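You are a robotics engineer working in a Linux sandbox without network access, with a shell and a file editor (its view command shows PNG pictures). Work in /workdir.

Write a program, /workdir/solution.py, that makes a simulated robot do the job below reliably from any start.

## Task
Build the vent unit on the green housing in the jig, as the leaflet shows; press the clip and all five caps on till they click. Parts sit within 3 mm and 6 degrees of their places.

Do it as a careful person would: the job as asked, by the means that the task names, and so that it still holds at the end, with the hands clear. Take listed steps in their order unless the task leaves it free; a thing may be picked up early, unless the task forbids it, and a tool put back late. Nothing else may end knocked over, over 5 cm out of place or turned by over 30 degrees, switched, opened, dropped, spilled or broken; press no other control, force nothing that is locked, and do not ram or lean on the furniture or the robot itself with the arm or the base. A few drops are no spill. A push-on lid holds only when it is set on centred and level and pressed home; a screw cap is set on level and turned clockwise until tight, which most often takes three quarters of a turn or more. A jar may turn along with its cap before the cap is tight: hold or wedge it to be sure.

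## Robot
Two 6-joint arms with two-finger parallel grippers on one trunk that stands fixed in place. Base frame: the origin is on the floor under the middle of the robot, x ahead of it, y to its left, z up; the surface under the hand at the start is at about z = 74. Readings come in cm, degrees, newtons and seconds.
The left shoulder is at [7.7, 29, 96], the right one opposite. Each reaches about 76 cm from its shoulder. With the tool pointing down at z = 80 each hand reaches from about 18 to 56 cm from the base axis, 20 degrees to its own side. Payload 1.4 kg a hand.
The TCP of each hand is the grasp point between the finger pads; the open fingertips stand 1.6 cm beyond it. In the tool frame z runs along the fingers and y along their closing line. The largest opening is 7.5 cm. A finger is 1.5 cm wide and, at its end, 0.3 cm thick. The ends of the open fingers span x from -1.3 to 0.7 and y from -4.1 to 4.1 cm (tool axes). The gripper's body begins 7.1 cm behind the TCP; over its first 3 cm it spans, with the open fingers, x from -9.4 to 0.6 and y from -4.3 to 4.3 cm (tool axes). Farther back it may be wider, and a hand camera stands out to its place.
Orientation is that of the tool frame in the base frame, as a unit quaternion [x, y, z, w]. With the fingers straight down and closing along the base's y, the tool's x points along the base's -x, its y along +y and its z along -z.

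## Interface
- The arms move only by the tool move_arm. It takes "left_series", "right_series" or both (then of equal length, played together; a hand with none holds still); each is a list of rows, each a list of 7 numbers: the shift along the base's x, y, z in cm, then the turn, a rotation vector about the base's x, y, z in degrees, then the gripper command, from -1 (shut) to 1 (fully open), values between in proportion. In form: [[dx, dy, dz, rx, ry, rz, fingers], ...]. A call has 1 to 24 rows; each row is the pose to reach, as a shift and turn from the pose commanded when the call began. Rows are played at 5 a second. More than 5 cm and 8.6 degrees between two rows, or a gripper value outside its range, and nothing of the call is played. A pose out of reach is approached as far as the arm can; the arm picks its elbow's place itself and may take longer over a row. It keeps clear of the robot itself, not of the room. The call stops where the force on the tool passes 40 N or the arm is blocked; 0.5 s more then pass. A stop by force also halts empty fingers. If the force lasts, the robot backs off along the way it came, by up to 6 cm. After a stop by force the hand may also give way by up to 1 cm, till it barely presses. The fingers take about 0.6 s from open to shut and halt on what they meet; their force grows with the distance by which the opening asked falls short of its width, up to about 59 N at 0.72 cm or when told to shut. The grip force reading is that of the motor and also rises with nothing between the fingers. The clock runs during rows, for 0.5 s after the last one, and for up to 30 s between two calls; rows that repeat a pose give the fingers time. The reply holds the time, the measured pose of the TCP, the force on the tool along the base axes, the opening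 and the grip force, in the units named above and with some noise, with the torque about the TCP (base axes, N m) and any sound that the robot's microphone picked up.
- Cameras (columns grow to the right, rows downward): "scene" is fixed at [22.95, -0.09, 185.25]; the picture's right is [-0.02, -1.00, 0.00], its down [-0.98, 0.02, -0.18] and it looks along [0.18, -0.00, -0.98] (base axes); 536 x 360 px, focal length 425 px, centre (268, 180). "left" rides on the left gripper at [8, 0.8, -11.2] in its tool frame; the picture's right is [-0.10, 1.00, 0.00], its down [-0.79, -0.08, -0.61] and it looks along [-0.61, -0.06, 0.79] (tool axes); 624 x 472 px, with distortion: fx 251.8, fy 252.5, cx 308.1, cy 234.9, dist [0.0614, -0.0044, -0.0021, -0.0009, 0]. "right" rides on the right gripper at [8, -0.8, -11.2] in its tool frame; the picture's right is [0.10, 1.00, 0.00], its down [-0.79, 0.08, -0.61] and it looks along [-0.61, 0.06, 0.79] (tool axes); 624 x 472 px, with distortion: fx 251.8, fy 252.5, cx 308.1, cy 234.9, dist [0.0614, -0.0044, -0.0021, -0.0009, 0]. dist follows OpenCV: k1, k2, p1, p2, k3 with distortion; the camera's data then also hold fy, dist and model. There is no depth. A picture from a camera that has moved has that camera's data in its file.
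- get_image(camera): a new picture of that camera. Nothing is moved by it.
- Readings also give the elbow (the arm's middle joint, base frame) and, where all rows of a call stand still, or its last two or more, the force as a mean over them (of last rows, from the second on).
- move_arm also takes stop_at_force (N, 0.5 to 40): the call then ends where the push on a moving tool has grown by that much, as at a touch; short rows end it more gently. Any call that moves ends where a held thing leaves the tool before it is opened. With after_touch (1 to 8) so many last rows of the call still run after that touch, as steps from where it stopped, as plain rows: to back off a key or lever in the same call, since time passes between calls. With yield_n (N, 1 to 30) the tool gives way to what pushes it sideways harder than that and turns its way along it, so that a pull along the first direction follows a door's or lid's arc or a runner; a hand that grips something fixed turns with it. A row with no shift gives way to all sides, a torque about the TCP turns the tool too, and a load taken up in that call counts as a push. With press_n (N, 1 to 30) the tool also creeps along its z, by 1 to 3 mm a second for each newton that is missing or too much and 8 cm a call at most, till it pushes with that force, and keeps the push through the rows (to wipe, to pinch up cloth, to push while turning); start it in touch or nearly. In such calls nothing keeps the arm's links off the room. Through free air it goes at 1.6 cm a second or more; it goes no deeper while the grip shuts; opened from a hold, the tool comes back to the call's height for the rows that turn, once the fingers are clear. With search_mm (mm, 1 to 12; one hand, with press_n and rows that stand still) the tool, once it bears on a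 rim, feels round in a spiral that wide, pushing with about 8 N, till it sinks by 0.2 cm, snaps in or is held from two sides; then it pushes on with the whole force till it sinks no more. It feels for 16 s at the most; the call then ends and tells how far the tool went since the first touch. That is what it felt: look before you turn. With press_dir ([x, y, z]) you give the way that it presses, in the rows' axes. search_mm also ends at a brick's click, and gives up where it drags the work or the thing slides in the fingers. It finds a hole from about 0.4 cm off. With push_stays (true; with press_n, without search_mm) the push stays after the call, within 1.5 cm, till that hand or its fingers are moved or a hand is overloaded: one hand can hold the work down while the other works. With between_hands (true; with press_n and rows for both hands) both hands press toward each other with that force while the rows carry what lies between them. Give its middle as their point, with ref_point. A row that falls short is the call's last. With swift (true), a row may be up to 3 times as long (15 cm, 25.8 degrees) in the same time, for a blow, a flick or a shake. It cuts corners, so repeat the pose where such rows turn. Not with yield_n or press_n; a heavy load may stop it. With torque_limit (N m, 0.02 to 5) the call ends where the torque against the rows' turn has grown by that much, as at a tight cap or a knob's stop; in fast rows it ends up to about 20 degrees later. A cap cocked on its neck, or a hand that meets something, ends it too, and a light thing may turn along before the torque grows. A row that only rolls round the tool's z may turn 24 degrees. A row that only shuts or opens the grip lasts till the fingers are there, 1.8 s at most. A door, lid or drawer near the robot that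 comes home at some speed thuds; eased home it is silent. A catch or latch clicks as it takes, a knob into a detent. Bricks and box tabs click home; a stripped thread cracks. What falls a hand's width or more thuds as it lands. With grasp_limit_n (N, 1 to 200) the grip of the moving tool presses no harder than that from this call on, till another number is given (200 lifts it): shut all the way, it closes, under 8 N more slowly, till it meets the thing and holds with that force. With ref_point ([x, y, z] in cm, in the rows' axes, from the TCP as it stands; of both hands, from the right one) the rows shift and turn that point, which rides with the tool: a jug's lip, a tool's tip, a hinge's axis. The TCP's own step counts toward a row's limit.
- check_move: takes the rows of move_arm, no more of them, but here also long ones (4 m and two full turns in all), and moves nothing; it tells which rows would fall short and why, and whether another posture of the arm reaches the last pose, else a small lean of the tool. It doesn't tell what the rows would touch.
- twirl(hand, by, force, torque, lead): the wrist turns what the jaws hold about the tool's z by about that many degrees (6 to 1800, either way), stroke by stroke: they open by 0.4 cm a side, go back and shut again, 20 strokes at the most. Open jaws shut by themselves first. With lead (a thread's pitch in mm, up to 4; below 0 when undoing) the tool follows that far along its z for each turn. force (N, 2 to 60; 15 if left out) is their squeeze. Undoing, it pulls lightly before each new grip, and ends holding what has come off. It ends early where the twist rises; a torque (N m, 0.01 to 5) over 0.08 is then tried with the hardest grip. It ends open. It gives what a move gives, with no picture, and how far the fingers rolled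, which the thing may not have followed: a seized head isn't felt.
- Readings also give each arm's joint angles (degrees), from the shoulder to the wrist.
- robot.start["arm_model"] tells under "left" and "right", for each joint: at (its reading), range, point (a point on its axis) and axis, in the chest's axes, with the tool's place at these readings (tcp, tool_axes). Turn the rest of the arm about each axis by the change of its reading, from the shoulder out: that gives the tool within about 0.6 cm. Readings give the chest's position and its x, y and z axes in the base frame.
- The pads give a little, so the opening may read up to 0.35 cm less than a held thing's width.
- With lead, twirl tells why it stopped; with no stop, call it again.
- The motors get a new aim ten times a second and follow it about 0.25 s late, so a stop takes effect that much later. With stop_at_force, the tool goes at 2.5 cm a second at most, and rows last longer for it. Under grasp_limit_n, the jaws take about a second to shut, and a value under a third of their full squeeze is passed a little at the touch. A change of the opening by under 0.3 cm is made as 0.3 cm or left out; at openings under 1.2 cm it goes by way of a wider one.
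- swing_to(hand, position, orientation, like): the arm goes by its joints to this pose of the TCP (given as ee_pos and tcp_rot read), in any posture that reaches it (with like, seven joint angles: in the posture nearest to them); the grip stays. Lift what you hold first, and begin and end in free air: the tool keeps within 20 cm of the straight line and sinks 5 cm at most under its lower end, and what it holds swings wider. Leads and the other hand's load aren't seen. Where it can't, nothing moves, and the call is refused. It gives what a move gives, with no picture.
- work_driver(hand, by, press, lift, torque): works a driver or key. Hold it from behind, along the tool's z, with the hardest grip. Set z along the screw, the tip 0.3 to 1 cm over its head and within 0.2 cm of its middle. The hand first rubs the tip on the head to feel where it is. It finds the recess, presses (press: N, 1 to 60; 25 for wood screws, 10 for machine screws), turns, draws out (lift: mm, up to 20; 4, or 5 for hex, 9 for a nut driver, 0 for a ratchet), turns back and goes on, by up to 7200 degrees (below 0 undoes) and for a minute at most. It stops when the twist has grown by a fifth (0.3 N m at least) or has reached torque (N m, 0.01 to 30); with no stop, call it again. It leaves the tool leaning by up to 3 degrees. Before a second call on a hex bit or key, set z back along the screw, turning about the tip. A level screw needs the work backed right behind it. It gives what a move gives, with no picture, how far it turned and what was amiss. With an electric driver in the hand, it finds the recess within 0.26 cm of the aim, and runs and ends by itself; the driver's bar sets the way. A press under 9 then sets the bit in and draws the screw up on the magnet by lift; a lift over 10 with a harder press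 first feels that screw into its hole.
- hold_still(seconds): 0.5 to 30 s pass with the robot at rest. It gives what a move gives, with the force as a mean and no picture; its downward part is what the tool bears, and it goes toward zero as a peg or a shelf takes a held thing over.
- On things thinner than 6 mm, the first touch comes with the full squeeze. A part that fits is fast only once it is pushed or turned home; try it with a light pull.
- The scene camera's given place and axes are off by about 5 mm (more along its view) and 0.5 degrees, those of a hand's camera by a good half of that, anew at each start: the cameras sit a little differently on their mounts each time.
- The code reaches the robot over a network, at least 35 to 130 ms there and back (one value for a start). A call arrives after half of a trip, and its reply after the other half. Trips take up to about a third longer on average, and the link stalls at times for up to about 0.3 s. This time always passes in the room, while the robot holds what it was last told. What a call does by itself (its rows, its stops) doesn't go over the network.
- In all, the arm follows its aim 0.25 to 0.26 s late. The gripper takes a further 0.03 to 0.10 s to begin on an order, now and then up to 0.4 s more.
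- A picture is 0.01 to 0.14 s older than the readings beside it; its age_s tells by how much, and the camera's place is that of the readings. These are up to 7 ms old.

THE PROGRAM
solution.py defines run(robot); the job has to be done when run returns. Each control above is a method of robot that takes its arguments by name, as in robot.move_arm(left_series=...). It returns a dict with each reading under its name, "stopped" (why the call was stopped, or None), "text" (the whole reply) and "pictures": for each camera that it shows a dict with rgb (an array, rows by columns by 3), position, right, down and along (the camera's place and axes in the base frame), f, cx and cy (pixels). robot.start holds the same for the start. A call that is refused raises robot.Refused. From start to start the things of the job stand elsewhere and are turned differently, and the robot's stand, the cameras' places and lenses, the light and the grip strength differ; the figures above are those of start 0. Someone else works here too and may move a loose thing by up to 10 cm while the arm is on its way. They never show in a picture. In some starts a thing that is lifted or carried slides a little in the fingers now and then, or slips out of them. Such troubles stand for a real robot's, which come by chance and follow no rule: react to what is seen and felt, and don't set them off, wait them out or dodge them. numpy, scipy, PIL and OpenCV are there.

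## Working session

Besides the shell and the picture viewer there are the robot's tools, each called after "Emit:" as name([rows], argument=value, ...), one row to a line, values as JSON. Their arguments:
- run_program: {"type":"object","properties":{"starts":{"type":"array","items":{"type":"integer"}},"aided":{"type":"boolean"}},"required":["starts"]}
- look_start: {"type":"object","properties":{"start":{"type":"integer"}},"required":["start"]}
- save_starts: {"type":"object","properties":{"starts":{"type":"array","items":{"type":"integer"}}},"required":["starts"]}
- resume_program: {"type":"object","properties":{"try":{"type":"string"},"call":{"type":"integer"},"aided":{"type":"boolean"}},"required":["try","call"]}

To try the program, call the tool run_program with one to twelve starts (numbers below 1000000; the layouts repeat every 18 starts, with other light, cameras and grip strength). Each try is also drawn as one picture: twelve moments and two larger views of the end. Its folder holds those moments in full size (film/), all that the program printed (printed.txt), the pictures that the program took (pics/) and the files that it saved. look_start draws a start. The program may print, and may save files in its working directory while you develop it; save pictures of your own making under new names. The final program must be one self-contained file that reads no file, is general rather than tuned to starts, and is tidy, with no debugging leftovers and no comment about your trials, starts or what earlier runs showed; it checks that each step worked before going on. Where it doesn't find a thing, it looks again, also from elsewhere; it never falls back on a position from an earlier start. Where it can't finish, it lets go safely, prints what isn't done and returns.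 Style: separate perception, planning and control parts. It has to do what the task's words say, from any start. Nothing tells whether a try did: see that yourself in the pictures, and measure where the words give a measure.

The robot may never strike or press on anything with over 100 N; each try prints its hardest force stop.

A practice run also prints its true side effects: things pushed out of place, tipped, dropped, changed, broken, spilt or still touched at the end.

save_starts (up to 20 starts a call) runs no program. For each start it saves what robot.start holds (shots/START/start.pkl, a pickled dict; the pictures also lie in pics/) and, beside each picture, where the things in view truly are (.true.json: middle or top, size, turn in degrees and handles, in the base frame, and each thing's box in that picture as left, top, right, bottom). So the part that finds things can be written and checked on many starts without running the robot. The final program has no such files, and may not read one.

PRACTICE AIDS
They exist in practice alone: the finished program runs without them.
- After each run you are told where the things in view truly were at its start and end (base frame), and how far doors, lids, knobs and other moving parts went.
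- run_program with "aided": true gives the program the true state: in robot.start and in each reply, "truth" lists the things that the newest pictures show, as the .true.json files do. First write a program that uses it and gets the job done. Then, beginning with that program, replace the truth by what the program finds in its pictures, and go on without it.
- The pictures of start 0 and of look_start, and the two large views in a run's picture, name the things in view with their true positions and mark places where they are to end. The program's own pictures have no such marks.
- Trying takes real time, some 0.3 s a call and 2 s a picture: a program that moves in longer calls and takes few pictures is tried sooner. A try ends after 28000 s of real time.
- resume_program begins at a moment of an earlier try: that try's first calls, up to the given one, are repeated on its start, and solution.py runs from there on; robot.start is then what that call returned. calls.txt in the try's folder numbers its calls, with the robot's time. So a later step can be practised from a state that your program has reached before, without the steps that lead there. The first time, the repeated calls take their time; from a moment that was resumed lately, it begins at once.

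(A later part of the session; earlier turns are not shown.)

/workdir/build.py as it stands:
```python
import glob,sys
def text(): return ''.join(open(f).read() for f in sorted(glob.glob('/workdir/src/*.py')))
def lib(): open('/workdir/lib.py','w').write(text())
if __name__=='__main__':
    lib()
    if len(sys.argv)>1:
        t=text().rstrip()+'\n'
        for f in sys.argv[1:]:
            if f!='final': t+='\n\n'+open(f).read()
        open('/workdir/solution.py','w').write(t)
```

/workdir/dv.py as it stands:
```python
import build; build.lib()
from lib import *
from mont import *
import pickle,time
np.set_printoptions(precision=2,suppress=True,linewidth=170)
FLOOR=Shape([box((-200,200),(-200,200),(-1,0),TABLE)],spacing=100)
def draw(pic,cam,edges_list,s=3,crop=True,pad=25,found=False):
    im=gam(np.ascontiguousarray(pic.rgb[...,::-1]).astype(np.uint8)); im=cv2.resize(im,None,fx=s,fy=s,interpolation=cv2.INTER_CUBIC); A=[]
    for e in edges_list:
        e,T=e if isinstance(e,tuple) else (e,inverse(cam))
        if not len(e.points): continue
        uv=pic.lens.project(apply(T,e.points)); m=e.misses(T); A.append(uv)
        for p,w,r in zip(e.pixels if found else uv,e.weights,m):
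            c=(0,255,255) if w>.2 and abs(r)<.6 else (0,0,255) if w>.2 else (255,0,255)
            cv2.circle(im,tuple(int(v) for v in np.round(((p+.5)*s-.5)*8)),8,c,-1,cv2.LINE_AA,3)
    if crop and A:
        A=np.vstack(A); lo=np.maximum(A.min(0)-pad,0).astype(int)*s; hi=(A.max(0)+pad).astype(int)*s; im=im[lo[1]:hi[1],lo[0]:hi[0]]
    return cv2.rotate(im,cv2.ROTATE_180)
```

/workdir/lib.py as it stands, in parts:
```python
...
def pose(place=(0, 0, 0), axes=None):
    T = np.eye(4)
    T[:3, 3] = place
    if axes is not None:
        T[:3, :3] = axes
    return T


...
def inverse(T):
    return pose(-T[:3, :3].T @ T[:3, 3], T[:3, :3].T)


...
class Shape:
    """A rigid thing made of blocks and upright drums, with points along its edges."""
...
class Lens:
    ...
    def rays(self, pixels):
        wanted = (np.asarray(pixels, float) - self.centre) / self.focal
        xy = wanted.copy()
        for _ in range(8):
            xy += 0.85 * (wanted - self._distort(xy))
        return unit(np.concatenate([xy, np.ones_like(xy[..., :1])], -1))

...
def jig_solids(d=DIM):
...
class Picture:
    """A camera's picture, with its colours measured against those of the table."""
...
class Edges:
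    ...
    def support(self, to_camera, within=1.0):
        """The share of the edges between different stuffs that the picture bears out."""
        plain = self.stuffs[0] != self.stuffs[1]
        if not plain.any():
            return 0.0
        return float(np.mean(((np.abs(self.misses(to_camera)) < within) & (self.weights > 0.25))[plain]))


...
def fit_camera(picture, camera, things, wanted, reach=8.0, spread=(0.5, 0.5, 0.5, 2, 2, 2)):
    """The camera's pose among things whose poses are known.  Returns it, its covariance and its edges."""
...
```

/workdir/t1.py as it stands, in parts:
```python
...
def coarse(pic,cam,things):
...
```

View /workdir/v/a.png

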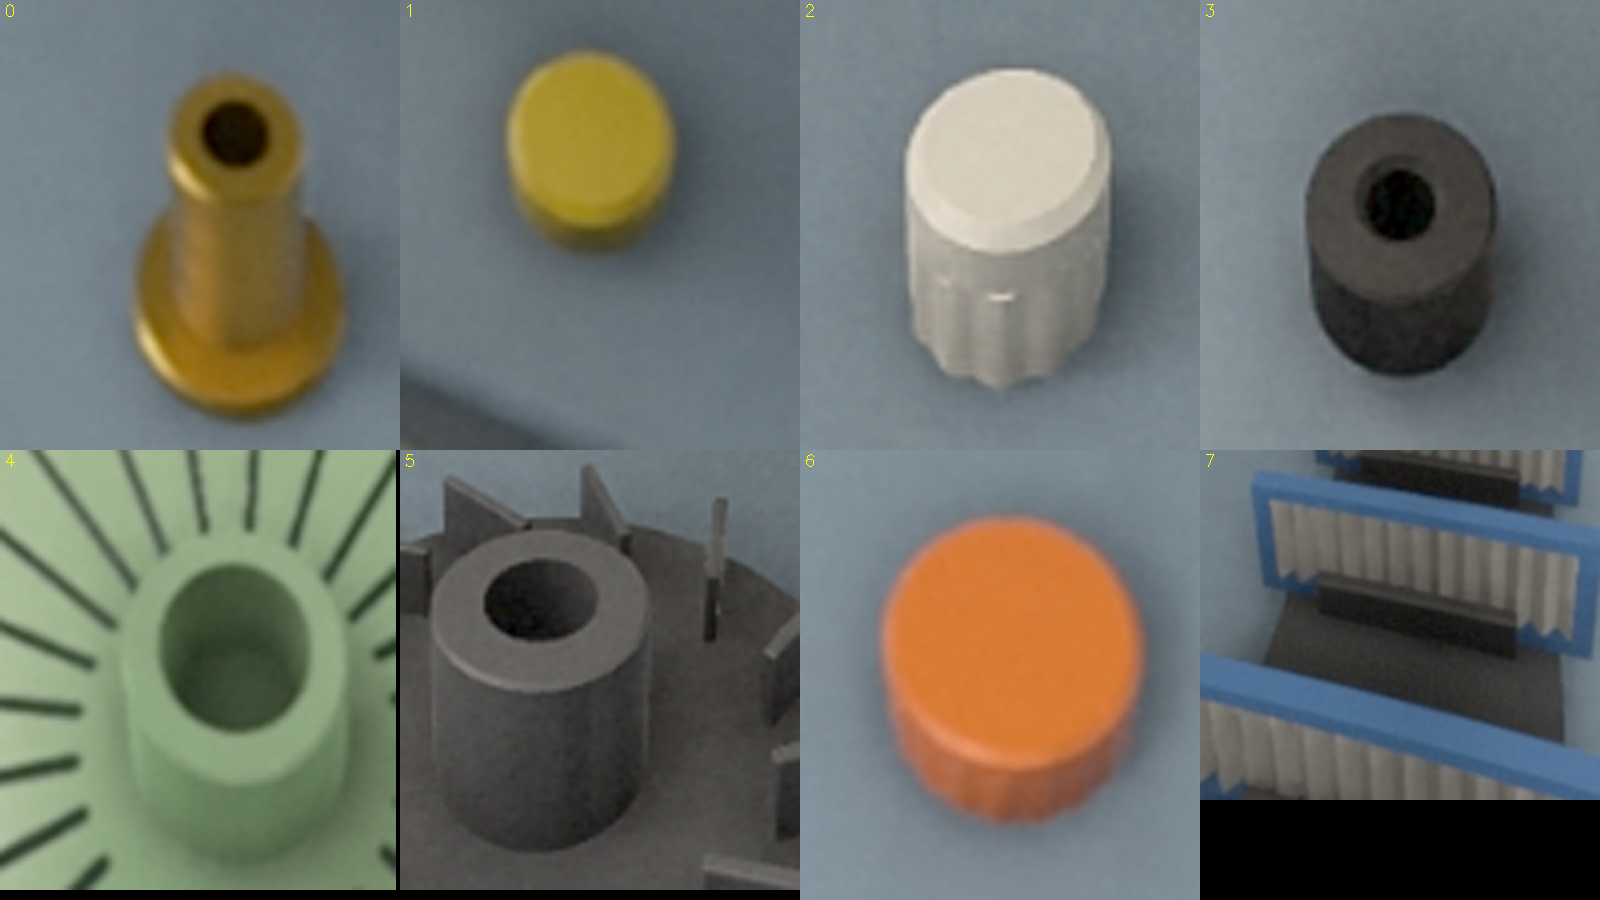

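View /workdir/v/b.png

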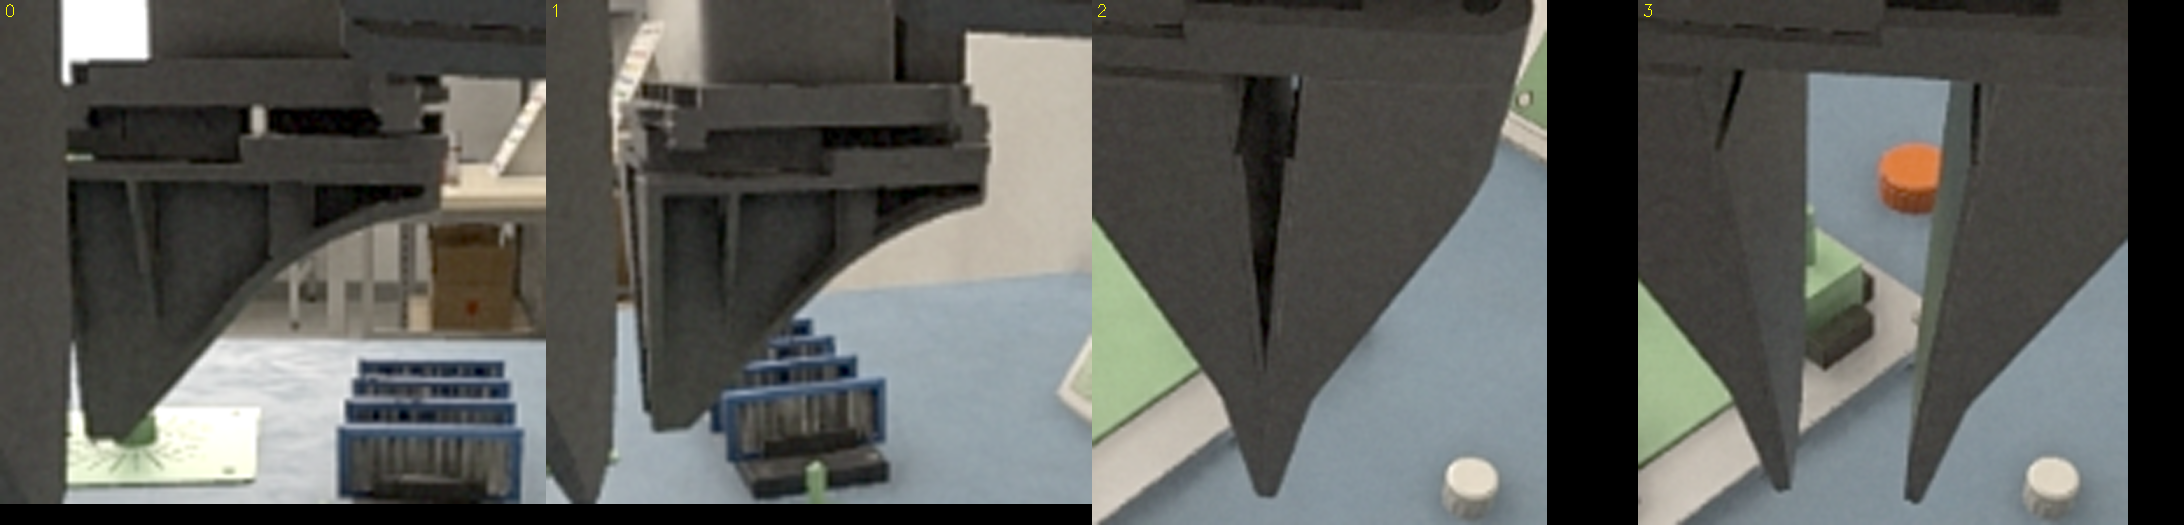

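```bash
cd /workdir; cat > t2.py <<'E'
from dv import *
from t1 import coarse
D=pickle.load(open('runs/005_start1/log.pkl','rb'))['log']; things=[(Shape(jig_solids()),pose([41.8,15.3,74])),(FLOOR,pose([0,0,74]))]
def cam(k):
    l=D[k]; pic=Picture(l['pictures'][l['cam']]); c=coarse(pic,pic.given,things); c=fit_camera(pic,c,things,[0],11,(1,1,1,3,3,3))[0]; c,_,e=fit_camera(pic,c,things,[0],3.5,(1,1,1,3,3,3)); print(k,e.support(inverse(c))); return pic,c
def M(h):
    s=1 if h=='left' else -1
    return pose([8,.8*s,-11.2],Rotation.from_matrix(np.array([[-.1*s,1,0],[-.79,-.08*s,-.61],[-.61,-.06*s,.79]]).T).as_matrix())
def back(pic,C,uv,axis,val):
    r=pic.lens.rays(np.array([623,471])-np.array(uv,float))@C[:3,:3].T; return C[:3,3]+r*((val-C[axis,3])/r[:,axis])[:,None]
pl,cl=cam(6); tool=cl@inverse(M('left'))
pr,cr=cam(12); C=inverse(tool)@cr
print(back(pr,C,np.array([240,130])+np.array([(88,440),(122,440),(180,365),(240,290),(310,235),(380,215),(440,210),(445,140),(445,75),(75,340),(350,55),(150,55)])/4.2-.5,1,-.9))
pic=Picture(D[38]['pictures']['right'])
print(back(pic,M('right'),np.array([265,125])+(np.array([(1259,496),(1275,496),(1225,398),(1310,402),(1490,178),(1266,365),(1300,75),(1240,75),(1525,70)])-[1092,0])/3.5-.5,0,.55))
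# nominal mount from the given camera data
for h in('left','right'):
    A=[]
    for i in range(18):
        d=pickle.load(open(f'shots/{i}/start.pkl','rb')); T=pose(d[h+'_ee_pos'],Rotation.from_quat(d[h+'_tcp_rot']).as_matrix()); A.append(inverse(T)@Picture(d['pictures'][h]).given)
    A=np.array(A); print(h,np.round(A.mean(0)[:3],4).tolist(),A.std(0)[:3,3], Rotation.from_matrix(A[:,:3,:3]).mean().as_euler('ZXY',degrees=True),Rotation.from_matrix(A[:,:3,:3]).mean().as_euler('YZX',degrees=True))
E
python3 t2.py
```

```text
6 0.8204379562043795
12 0.7768456375838926
[[ 0.36 -0.9   2.  ]
 [-0.66 -0.9   1.96]
 [-2.46 -0.9  -0.32]
 [-4.22 -0.9  -2.48]
 [-6.16 -0.9  -4.  ]
 [-8.03 -0.9  -4.55]
 [-9.61 -0.9  -4.7 ]
 [-9.66 -0.9  -6.46]
 [-9.59 -0.9  -8.02]
 [ 0.55 -0.9  -0.96]
 [-7.17 -0.9  -8.49]
 [-1.98 -0.9  -8.49]]
[[ 0.55  0.12  1.29]
 [ 0.55 -0.14  1.25]
 [ 0.55  0.58 -1.29]
 [ 0.55 -0.62 -1.36]
 [ 0.55 -2.31 -5.37]
 [ 0.55 -0.   -2.09]
 [ 0.55 -0.34 -6.42]
 [ 0.55  0.23 -6.38]
 [ 0.55 -2.38 -6.58]]
left [[-0.0974, -0.7873, -0.6088, 8.0049], [0.9952, -0.0771, -0.0595, 0.7917], [-0.0001, -0.6117, 0.7911, -11.2223]] [0.03 0.04 0.02] [ 95.59 -37.71   0.01] [179.93  84.41 142.36]
right [[0.0972, -0.7871, -0.609, 8.0315], [0.9953, 0.0768, 0.0596, -0.7828], [-0.0002, -0.612, 0.7909, -11.1826]] [0.07 0.05 0.02] [ 84.43 -37.73   0.01] [  0.1   84.42 -37.83]
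```

```bash
cd /workdir && ls && cat src/a_geom.py
```

```text
ba.py
ba0.py
bp.py
build.py
cams.pkl
col.py
col2.py
dv.py
em.py
em2.py
em3.py
exlib.py
fr.py
hs.py
kin.py
lib.py
mont.py
pics
runs
shots
solution.py
src
start0
t1.py
t2.py
v
"""Builds the vent unit on the housing in the jig with a two-armed robot.

Lengths are in cm and angles in degrees.  Poses are 4 x 4 matrices.  The file has these parts:
geometry, shapes of the things, perception, planning, control, and the job itself.
"""
import itertools
from collections import namedtuple

import cv2
import numpy as np
from scipy.ndimage import gaussian_filter1d, map_coordinates
from scipy.optimize import least_squares
from scipy.spatial import ConvexHull
from scipy.spatial.transform import Rotation

# ======================================================================================
# Geometry
# ======================================================================================

UP = np.array([0.0, 0.0, 1.0])


def unit(v):
    v = np.asarray(v, float)
    return v / np.maximum(np.linalg.norm(v, axis=-1, keepdims=True), 1e-12)


def turn(rotvec):
    """Rotation matrix of a rotation vector in degrees."""
    return cv2.Rodrigues(np.radians(np.asarray(rotvec, float)))[0]


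def turn_of(matrix):
    """Rotation vector, in degrees, of a rotation matrix."""
    return Rotation.from_matrix(matrix[:3, :3]).as_rotvec(degrees=True)


def pose(place=(0, 0, 0), axes=None):
    T = np.eye(4)
    T[:3, 3] = place
    if axes is not None:
        T[:3, :3] = axes
    return T


def flat_pose(place, yaw=0.0):
    return pose(place, turn([0, 0, yaw]))


def inverse(T):
    return pose(-T[:3, :3].T @ T[:3, 3], T[:3, :3].T)


def apply(T, points):
    return np.asarray(points, float) @ T[:3, :3].T + T[:3, 3]


def shifted(T, shift):
    return pose(T[:3, 3] + shift, T[:3, :3])


def nudged(T, step):
    """T moved by a step of six numbers (shift, turn) in its own axes."""
    return T @ pose(step[:3], turn(step[3:]))


def step_between(A, B):
    """The step for which nudged(A, step) is B."""
    D = inverse(A) @ B
    return np.r_[D[:3, 3], turn_of(D)]


def yaw_of(T):
    return np.degrees(np.arctan2(T[1, 0], T[0, 0]))


def tilt_of(T):
    return np.degrees(np.arccos(np.clip(T[2, 2], -1, 1)))


def wrap(angle, period=360.0):
    return (angle + period / 2) % period - period / 2


class Block:
    """A convex solid with flat faces."""

    def __init__(self, corners, stuff):
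        self.stuff = stuff
        self.corners = np.asarray(corners, float)
        hull = ConvexHull(self.corners)
        planes = hull.equations
        first = np.argmax(planes[:, :3] @ planes[:, :3].T > 0.99999, axis=1)
        self.planes = planes[np.unique(first)]
        edges = {}
        for k, (triangle, others) in enumerate(zip(hull.simplices, hull.neighbors)):
            for corner, other in zip(triangle, others):
                if first[k] != first[other]:
                    edges[tuple(sorted(set(triangle) - {corner}))] = (planes[k, :3], planes[other, :3])
        self.edges = [(self.corners[a], self.corners[b], faces) for (a, b), faces in sorted(edges.items())]


def box(x, y, z, stuff, yaw=0):
    return Block(np.array(list(itertools.product(x, y, z))) @ turn([0, 0, yaw]).T, stuff)


Drum = namedtuple("Drum", "x y radius bottom top stuff")


class Shape:
    """A rigid thing made of blocks and upright drums, with points along its edges."""

    def __init__(self, solids, spacing=0.25):
        self.blocks = [s for s in solids if isinstance(s, Block)]
        self.drums = [s for s in solids if isinstance(s, Drum)]
        self.stuff = np.array([s.stuff for s in self.blocks + self.drums])
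        most = max([len(b.planes) for b in self.blocks], default=1)
        self.planes = np.array([np.resize(b.planes, (most, 4)) for b in self.blocks], np.float32)
        self.rounds = np.array([d[:5] for d in self.drums], float).reshape(-1, 5)
        self.spacing = spacing
        rows = []
        for block in self.blocks:
            for a, b, faces in block.edges:
                rows += [np.r_[a + t * (b - a), unit(b - a), faces[0], faces[1]]
                         for t in self._fractions(np.linalg.norm(b - a))]
        for drum in self.drums:
            for angle in 2 * np.pi * self._fractions(max(2 * np.pi * drum.radius, 12 * spacing)):
                out = np.array([np.cos(angle), np.sin(angle), 0])
                for z, end in ((drum.bottom, -UP), (drum.top, UP)):
                    if end[2] > 0 or drum.top - drum.bottom > 0.1:
                        rows.append(np.r_[drum.radius * out + [drum.x, drum.y, z], -out[1], out[0], 0, out, end])
        self.rows = np.array(rows)
        self.low, self.high = self.rows[:, :3].min(0) - 0.15, self.rows[:, :3].max(0) + 0.15

    def _fractions(self, length):
        count = int(length / self.spacing + 0.37)
        return (np.arange(count) + 0.5) / max(count, 1)

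    def outline(self, eye):
        """Points on the edges and outlines that face the eye, and the directions of these edges."""
        sight = eye - self.rows[:, :3]
        facing = ((sight * self.rows[:, 6:9]).sum(1) > 0) | ((sight * self.rows[:, 9:]).sum(1) > 0)
        points, ways = [self.rows[:, :3]], [self.rows[:, 3:6]]
        for x, y, radius, bottom, top in self.rounds:
            heights = bottom + (top - bottom) * self._fractions(top - bottom)
            toward = np.arctan2(eye[1] - y, eye[0] - x)
            spread = np.arccos(min(radius / np.hypot(eye[0] - x, eye[1] - y), 1.0))
            for angle in (toward - spread, toward + spread):
                foot = [x + radius * np.cos(angle), y + radius * np.sin(angle), 0]
                points.append(foot + heights[:, None] * UP)
                ways.append(np.tile(UP, (len(heights), 1)))
        points, ways = np.vstack(points), np.vstack(ways)
        return points, ways, np.r_[facing, np.ones(len(points) - len(facing), bool)]

    def cast(self, eye, rays):
        """For each ray: how far it goes to this shape, what stuff it meets and the normal there."""
        depth, stuff, normal = np.full(len(rays), np.inf), np.zeros(len(rays), int), np.zeros((len(rays), 3))
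        with np.errstate(divide="ignore", invalid="ignore"):
            ends = (np.array([self.low, self.high]) - eye)[:, None] / rays
            near = np.flatnonzero(ends.min(0).max(1) <= ends.max(0).min(1))
            if not len(near):
                return depth, stuff, normal
            rays = rays[near]
            hits = [hit(eye, rays) for hit, solids in ((self._hit_blocks, self.blocks), (self._hit_drums, self.drums))
                    if solids]
        reach, normals = np.hstack([h[0] for h in hits]), np.hstack([h[1] for h in hits])
        each, first = np.arange(len(rays)), reach.argmin(1)
        depth[near], stuff[near], normal[near] = reach[each, first], self.stuff[first], normals[each, first]
        return depth, stuff, normal

    def _hit_blocks(self, eye, rays):
        normals = self.planes[..., :3]
        slope = np.einsum("bpk,rk->prb", normals, rays.astype(np.float32), optimize=True)
        t = -(normals @ eye + self.planes[..., 3]).T[:, None].astype(np.float32) / slope
        entries = np.where(slope < 0, t, -np.inf)
        enter, leave = entries.max(0), np.where(slope >= 0, t, np.inf).min(0)
        reach = np.where((enter < leave) & (enter > 0), enter, np.inf)
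        return reach, normals[np.arange(len(normals)), entries.argmax(0)]

    def _hit_drums(self, eye, rays):
        x, y, radius, bottom, top = self.rounds.T
        ox, oy, dx, dy, dz = eye[0] - x, eye[1] - y, rays[:, :1], rays[:, 1:2], rays[:, 2:]
        a, b = dx * dx + dy * dy, ox * dx + oy * dy
        root = np.sqrt(b * b - a * (ox * ox + oy * oy - radius * radius))
        t_low, t_high = (bottom - eye[2]) / dz, (top - eye[2]) / dz
        wall, lid = (-b - root) / a, np.minimum(t_low, t_high)
        enter, leave = np.maximum(wall, lid), np.minimum((-b + root) / a, np.maximum(t_low, t_high))
        reach = np.where((enter < leave) & (enter > 0), enter, np.inf)
        side = np.stack([(ox + wall * dx) / radius, (oy + wall * dy) / radius, 0 * wall], -1)
        return reach, np.where((wall > lid)[..., None], side, -np.sign(dz)[..., None] * UP)


def cast(things, eye, rays):
    """Casts rays at (shape, pose) pairs: depth, stuff, normal and the index of what each ray meets."""
    depth, stuff = np.full(len(rays), 1e4), np.zeros(len(rays), int)
    normal, index = np.zeros((len(rays), 3)), np.full(len(rays), -1)
    for k, (shape, T) in enumerate(things):
        d, s, n = shape.cast(apply(inverse(T), eye), rays @ T[:3, :3])
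        first = d < depth
        depth[first], stuff[first], normal[first], index[first] = d[first], s[first], n[first] @ T[:3, :3].T, k
    return depth, stuff, normal, index


class Lens:
    """Maps between points in a camera's axes and its pixels."""

    def __init__(self, data):
        self.height, self.width = data["rgb"].shape[:2]
        self.focal = np.array([data["f"], data.get("fy", data["f"])], float)
        self.centre = np.array([data["cx"], data["cy"]], float) - 0.5
        self.k1, self.k2, self.p1, self.p2, self.k3 = data.get("dist", np.zeros(5))

    def _distort(self, xy):
        x, y = xy[..., 0], xy[..., 1]
        r2 = np.minimum(x * x + y * y, 4.0)
        gain = 1 + r2 * (self.k1 + r2 * (self.k2 + r2 * self.k3))
        return np.stack([x * gain + 2 * self.p1 * x * y + self.p2 * (r2 + 2 * x * x),
                         y * gain + 2 * self.p2 * x * y + self.p1 * (r2 + 2 * y * y)], -1)

    def project(self, points):
        return self._distort(points[..., :2] / np.maximum(points[..., 2:], 0.01)) * self.focal + self.centre

    def rays(self, pixels):
        wanted = (np.asarray(pixels, float) - self.centre) / self.focal
        xy = wanted.copy()
        for _ in range(8):
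            xy += 0.85 * (wanted - self._distort(xy))
        return unit(np.concatenate([xy, np.ones_like(xy[..., :1])], -1))

    def shows(self, pixels, margin=0):
        return np.all((pixels >= margin) & (pixels <= np.array([self.width, self.height]) - 1 - margin), -1)
```

```bash
cd /workdir && cat src/b_shapes.py src/c_vision.py build.py dv.py mont.py
```

```text
# ======================================================================================
# Shapes of the things.  Each stands on z = 0 of its own axes.
# ======================================================================================

ANY, TABLE, GREEN, METAL, DARK, WHITE, YELLOW, BRASS, ORANGE, BLUE, PLEATS, STEEL = range(12)
QUARTERS = (0, 90, 180, 270)

DIM = dict(plate=9.445, plate_top=0.8, base=7.0, floor=1.16, post_in=4.26, post_top=3.62, pin=5.61, pin_r=0.29,
           pin_top=5.93, spindle_r=0.3, spindle_top=4.25, stop_in=7.07, stop_out=8.06, stop_a=4.04, stop_b=6.59, stop_top=1.99,
           rib=3.7, rib1=6.67, rib2=5.93, rib3=5.71)


def jig_solids(d=DIM):
    g = namedtuple("G", d)(**d)
    solids = [box((-g.plate, g.plate), (-g.plate, g.plate), (0, g.plate_top), METAL),
              box((-g.base, g.base), (-g.base, g.base), (g.plate_top, g.floor), GREEN),
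              Drum(0, 0, g.spindle_r, g.floor, g.spindle_top, STEEL)]
    for yaw in QUARTERS:
        x, y = turn([0, 0, yaw])[:2, :2] @ [1, 1]
        solids += [box((g.post_in, g.base), (g.post_in, g.base), (g.floor, g.post_top), GREEN, yaw),
                   Drum(g.pin * x, g.pin * y, g.pin_r, g.post_top, g.pin_top, GREEN)]
        for side in (-1, 1):
            solids += [box((g.stop_in, g.stop_out), (side * g.stop_a, side * g.stop_b), (g.plate_top, g.stop_top), DARK, yaw),
                       box((g.rib1, g.base), (side * g.rib, side * g.post_in), (g.floor, g.post_top), GREEN, yaw),
                       box((g.rib3, g.rib2), (side * g.rib, side * g.post_in), (g.floor, g.post_top), GREEN, yaw)]
    return solids


# ======================================================================================
# Perception: pictures, edges and fits
# ======================================================================================

GAMMA = 2.2
TABLE_TINT = np.array([-0.18, 0.14])
# For each stuff, the ranges of log(red / green), log(blue / green) and brightness (the table's is 1).
LOOKS = {
    ANY: ((-9, 9), (-9, 9), (0.001, 99)),
    TABLE: ((-0.32, -0.09), (0.06, 0.26), (0.4, 1.9)),
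    GREEN: ((-0.55, -0.09), (-0.75, -0.17), (0.25, 3.0)),
    METAL: ((-0.06, 0.14), (-0.15, 0.06), (0.65, 4.0)),
    DARK: ((-0.2, 0.25), (-0.25, 0.2), (0.001, 0.6)),
    WHITE: ((-0.05, 0.15), (-0.17, 0.05), (0.85, 4.0)),
    YELLOW: ((0.05, 0.35), (-3.0, -0.6), (0.5, 3.0)),
    BRASS: ((0.1, 0.6), (-2.5, -0.4), (0.15, 3.0)),
    ORANGE: ((0.55, 1.5), (-2.0, -0.4), (0.2, 2.0)),
    BLUE: ((-1.5, -0.38), (0.28, 0.8), (0.15, 1.6)),
    PLEATS: ((-0.12, 0.2), (-0.25, 0.08), (0.15, 2.0)),
    STEEL: ((-0.25, 0.15), (-0.35, 0.1), (0.4, 3.0)),
}
LOOK_RANGES = np.array([[a, b, np.log(light)] for a, b, light in LOOKS.values()], np.float32)
LOOK_MARGINS = np.array([0.04, 0.04, 0.15], np.float32)


def tint_of(rgb):
    logs = np.log(np.maximum(rgb, 0) + 4)
    return np.stack([logs[..., 0] - logs[..., 1], logs[..., 2] - logs[..., 1], logs[..., 1]], -1)


class Picture:
    """A camera's picture, with its colours measured against those of the table."""

    def __init__(self, data):
        self.lens = Lens(data)
        self.rgb = data["rgb"].astype(np.float32)
        axes = Rotation.from_matrix(np.array([data["right"], data["down"], data["along"]]).T).as_matrix()
        self.given = pose(data["position"], axes)
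        self.smooth = cv2.GaussianBlur(self.rgb, (0, 0), 0.7)
        tint = tint_of(cv2.resize(self.rgb, None, fx=0.25, fy=0.25, interpolation=cv2.INTER_AREA)).reshape(-1, 3)
        table = tint[(np.abs(tint[:, :2] - TABLE_TINT).max(1) < 0.1) & (tint[:, 2] > np.log(50))]
        self.balance = np.zeros(3, np.float32) + [0, 0, np.log(100)]
        if len(table) > 100:
            self.balance = np.median(table, 0) - np.r_[TABLE_TINT, 0]

    def likeness(self, rgb, stuff):
        """From 0 to 1: how well colours go with a stuff."""
        tint, ranges = tint_of(rgb) - self.balance, LOOK_RANGES[stuff]
        beyond = np.maximum(np.maximum(ranges[..., 0] - tint, tint - ranges[..., 1]), 0) / LOOK_MARGINS
        return np.exp(-0.5 * (beyond ** 2).sum(-1))

    def map_of(self, stuff):
        return self.likeness(self.smooth, stuff).astype(np.float32)

    def colours(self, pixels):
        pixels = np.asarray(pixels, np.float32)
        rows = pixels.reshape(len(pixels), -1, 2)
        found = cv2.remap(self.rgb, rows[..., 0], rows[..., 1], cv2.INTER_CUBIC, borderMode=cv2.BORDER_REPLICATE)
        return found.reshape(pixels.shape[:-1] + (3,))


class Edges:
    """Edge points of some things that a camera ought to see, and where its picture has them."""

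    STEP = 0.5
    SIDE = 2.0

    def __init__(self, picture, camera, things, wanted):
        self.picture = picture
        lens, eye = picture.lens, camera[:3, 3]
        points, ways, ids = [], [], []
        for k in wanted:
            shape, T = things[k]
            p, w, facing = shape.outline(apply(inverse(T), eye))
            points.append(apply(T, p[facing]))
            ways.append(w[facing] @ T[:3, :3].T)
            ids.append(np.flatnonzero(facing))
        points, ways, ids = np.vstack(points), np.vstack(ways), np.concatenate(ids)
        seen = apply(inverse(camera), points)
        pixels = lens.project(seen)
        along = lens.project(seen + 0.01 * ways @ camera[:3, :3]) - pixels
        keep = (seen[:, 2] > 2) & lens.shows(pixels, 5) & (np.linalg.norm(along, axis=1) * seen[:, 2] > 0.6)
        distance = np.linalg.norm(seen, axis=1)
        keep[keep] = cast(things, eye, unit(points[keep] - eye))[0] > distance[keep] - 0.12
        points, pixels, along, distance, ids = points[keep], pixels[keep], unit(along[keep]), distance[keep], ids[keep]
        across = np.stack([-along[:, 1], along[:, 0]], 1)
        probes = pixels + np.array([-2.4, -0.5, 0.5, 2.4])[:, None, None] * across
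        rays = lens.rays(probes).reshape(-1, 3) @ camera[:3, :3].T
        depth, stuff, normal, index = (a.reshape((4, len(points)) + a.shape[1:]) for a in cast(things, eye, rays))

        def alike(a, b, cosine):
            return (stuff[a] == stuff[b]) & (((normal[a] * normal[b]).sum(1) > cosine) | (stuff[a] == ANY))

        own = np.isin(index[1:3], wanted) & (np.abs(depth[1:3] - distance) < 0.6)
        keep = own.any(0) & ~alike(1, 2, 0.8) & alike(0, 1, 0.3) & alike(2, 3, 0.3)
        keep &= depth.min(0) > distance - 1.5
        self.points, self.across, self.ids = points[keep], across[keep], ids[keep]
        self.stuffs = stuff[1:3, keep]
        self.pixels, self.weights = pixels[keep], np.zeros(keep.sum())

    def search(self, to_camera, reach):
        """Looks across each edge, up to reach pixels from where this transform puts it."""
        if not len(self.points):
            return
        start = self.picture.lens.project(apply(to_camera, self.points))
        side = int(self.SIDE / self.STEP)
        count = int(np.ceil(reach / self.STEP)) + side + 1
        offsets = np.arange(-count, count + 1) * self.STEP
        line = start[:, None] + offsets[:, None] * self.across[:, None]
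        along = self.across[:, None, ::-1] * [1, -1]
        profile = sum(self.picture.colours(line + k * along) for k in (-1, 0, 1)) / 3
        before, after, offsets = profile[:, :-2 * side], profile[:, 2 * side:], offsets[side:-side]
        light = np.maximum(profile, 1) ** GAMMA
        slope = gaussian_filter1d(light, 1.3, axis=1, order=1)[:, side:-side] / self.STEP
        sharpness = np.maximum((slope * unit(light[:, 2 * side:] - light[:, :-2 * side])).sum(-1), 0)
        strength = sharpness / (GAMMA * np.maximum((before + after).mean(-1) / 2, 20) ** (GAMMA - 1))
        fitting = ((0.03 + self.picture.likeness(before, self.stuffs[0][:, None]))
                   * (0.03 + self.picture.likeness(after, self.stuffs[1][:, None])))
        peak = (sharpness[:, 1:-1] >= sharpness[:, :-2]) & (sharpness[:, 1:-1] > sharpness[:, 2:])
        quality = (strength ** 2 / (strength ** 2 + 7 ** 2) * np.sqrt(fitting))[:, 1:-1] * peak
        best = (quality * np.exp(-0.5 * (offsets[1:-1] / reach) ** 2)).argmax(1)
        each = np.arange(len(best))
        left, middle, right = (sharpness[each, best + k] for k in range(3))
        shift = np.clip(0.5 * (left - right) / np.minimum(left - 2 * middle + right, -1e-6), -0.5, 0.5)
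        self.pixels = start + (offsets[best + 1] + shift * self.STEP)[:, None] * self.across
        self.quality = quality[each, best] * self.picture.lens.shows(self.pixels, 3)
        self.weights = self.quality * np.where(self.stuffs[0] == self.stuffs[1], 0.4, 1.0)
        self.contrast = (after - before)[each, best + 1, 1]

    def misses(self, to_camera):
        return ((self.picture.lens.project(apply(to_camera, self.points)) - self.pixels) * self.across).sum(1)

    def support(self, to_camera, within=1.0):
        """The share of the edges between different stuffs that the picture bears out."""
        plain = self.stuffs[0] != self.stuffs[1]
        if not plain.any():
            return 0.0
        return float(np.mean(((np.abs(self.misses(to_camera)) < within) & (self.weights > 0.25))[plain]))


def robust_fit(misses, weights, start, spread, scale, rounds=4):
    """Minimises weighted misses, discounting those beyond scale, with a prior of that spread about zero.

    Returns the solution and its covariance.
    """
    x, prior = np.array(start, float), np.diag(1 / np.square(spread))
    for _ in range(rounds):
        r = misses(x)
        J = np.stack([(misses(x + 1e-3 * e) - r) / 1e-3 for e in np.eye(len(x))], 1)
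        w = weights / (1 + (r / scale) ** 2) ** 2 / max(scale, 1.0) ** 2
        normal = J.T @ (J * w[:, None]) + prior
        x -= np.linalg.solve(normal, J.T @ (w * r) + prior @ x)
    return x, np.linalg.inv(normal)


def fit_camera(picture, camera, things, wanted, reach=8.0, spread=(0.5, 0.5, 0.5, 2, 2, 2)):
    """The camera's pose among things whose poses are known.  Returns it, its covariance and its edges."""
    step, covariance, edges = np.zeros(6), None, None
    reaches = [r for r in (16, 11, 8, 5, 3.5) if r <= reach] + [2.5, 1.5]
    for r in reaches:
        if edges is None or r in (8, 2.5):
            edges = Edges(picture, nudged(camera, step), things, wanted)
        edges.search(inverse(nudged(camera, step)), r)
        step, covariance = robust_fit(lambda x: edges.misses(inverse(nudged(camera, x))), edges.weights,
                                      step, spread, 0.55 * r)
    return nudged(camera, step), covariance, edges


import glob,sys
def text(): return ''.join(open(f).read() for f in sorted(glob.glob('/workdir/src/*.py')))
def lib(): open('/workdir/lib.py','w').write(text())
if __name__=='__main__':
    lib()
    if len(sys.argv)>1:
        t=text().rstrip()+'\n'
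        for f in sys.argv[1:]:
            if f!='final': t+='\n\n'+open(f).read()
        open('/workdir/solution.py','w').write(t)
import build; build.lib()
from lib import *
from mont import *
import pickle,time
np.set_printoptions(precision=2,suppress=True,linewidth=170)
FLOOR=Shape([box((-200,200),(-200,200),(-1,0),TABLE)],spacing=100)
def draw(pic,cam,edges_list,s=3,crop=True,pad=25,found=False):
    im=gam(np.ascontiguousarray(pic.rgb[...,::-1]).astype(np.uint8)); im=cv2.resize(im,None,fx=s,fy=s,interpolation=cv2.INTER_CUBIC); A=[]
    for e in edges_list:
        e,T=e if isinstance(e,tuple) else (e,inverse(cam))
        if not len(e.points): continue
        uv=pic.lens.project(apply(T,e.points)); m=e.misses(T); A.append(uv)
        for p,w,r in zip(e.pixels if found else uv,e.weights,m):
            c=(0,255,255) if w>.2 and abs(r)<.6 else (0,0,255) if w>.2 else (255,0,255)
            cv2.circle(im,tuple(int(v) for v in np.round(((p+.5)*s-.5)*8)),8,c,-1,cv2.LINE_AA,3)
    if crop and A:
        A=np.vstack(A); lo=np.maximum(A.min(0)-pad,0).astype(int)*s; hi=(A.max(0)+pad).astype(int)*s; im=im[lo[1]:hi[1],lo[0]:hi[0]]
    return cv2.rotate(im,cv2.ROTATE_180)
import cv2, numpy as np, sys
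def mont(files, cols, out, scale=1.0, labels=None):
    ims=[cv2.imread(f) if isinstance(f,str) else f for f in files]
    ims=[cv2.resize(i,None,fx=scale,fy=scale,interpolation=cv2.INTER_AREA if scale<1 else cv2.INTER_CUBIC) for i in ims]
    h=max(i.shape[0] for i in ims); w=max(i.shape[1] for i in ims)
    rows=(len(ims)+cols-1)//cols
    M=np.zeros((rows*h,cols*w,3),np.uint8)
    for k,i in enumerate(ims):
        r,c=divmod(k,cols); M[r*h:r*h+i.shape[0],c*w:c*w+i.shape[1]]=i
        cv2.putText(M,str(labels[k] if labels else k),(c*w+4,r*h+16),0,0.55,(0,255,255),1)
    cv2.imwrite(out,M)
def up(rgb): return cv2.rotate(np.ascontiguousarray(rgb[...,::-1]),cv2.ROTATE_180)
def zoom(im,x0,y0,x1,y1,s): return cv2.resize(im[y0:y1,x0:x1],None,fx=s,fy=s,interpolation=cv2.INTER_CUBIC)
def gam(im,g=0.8,k=1.2): return np.clip(255*(im/255.)**g*k,0,255).astype(np.uint8)
def grid(im,x0,y0,x1,y1,s,step=20):
    z=zoom(im,x0,y0,x1,y1,s).copy()
    for x in range(-(-x0//step)*step,x1,step):
        X=int((x-x0+.5)*s); cv2.line(z,(X,0),(X,8),(0,255,255),1); cv2.putText(z,str(x),(X-12,20),0,0.4,(0,255,255),1)
    for y in range(-(-y0//step)*step,y1,step):
        Y=int((y-y0+.5)*s); cv2.line(z,(0,Y),(8,Y),(0,255,255),1); cv2.putText(z,str(y),(10,Y+4),0,0.4,(0,255,255),1)
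    return z
```

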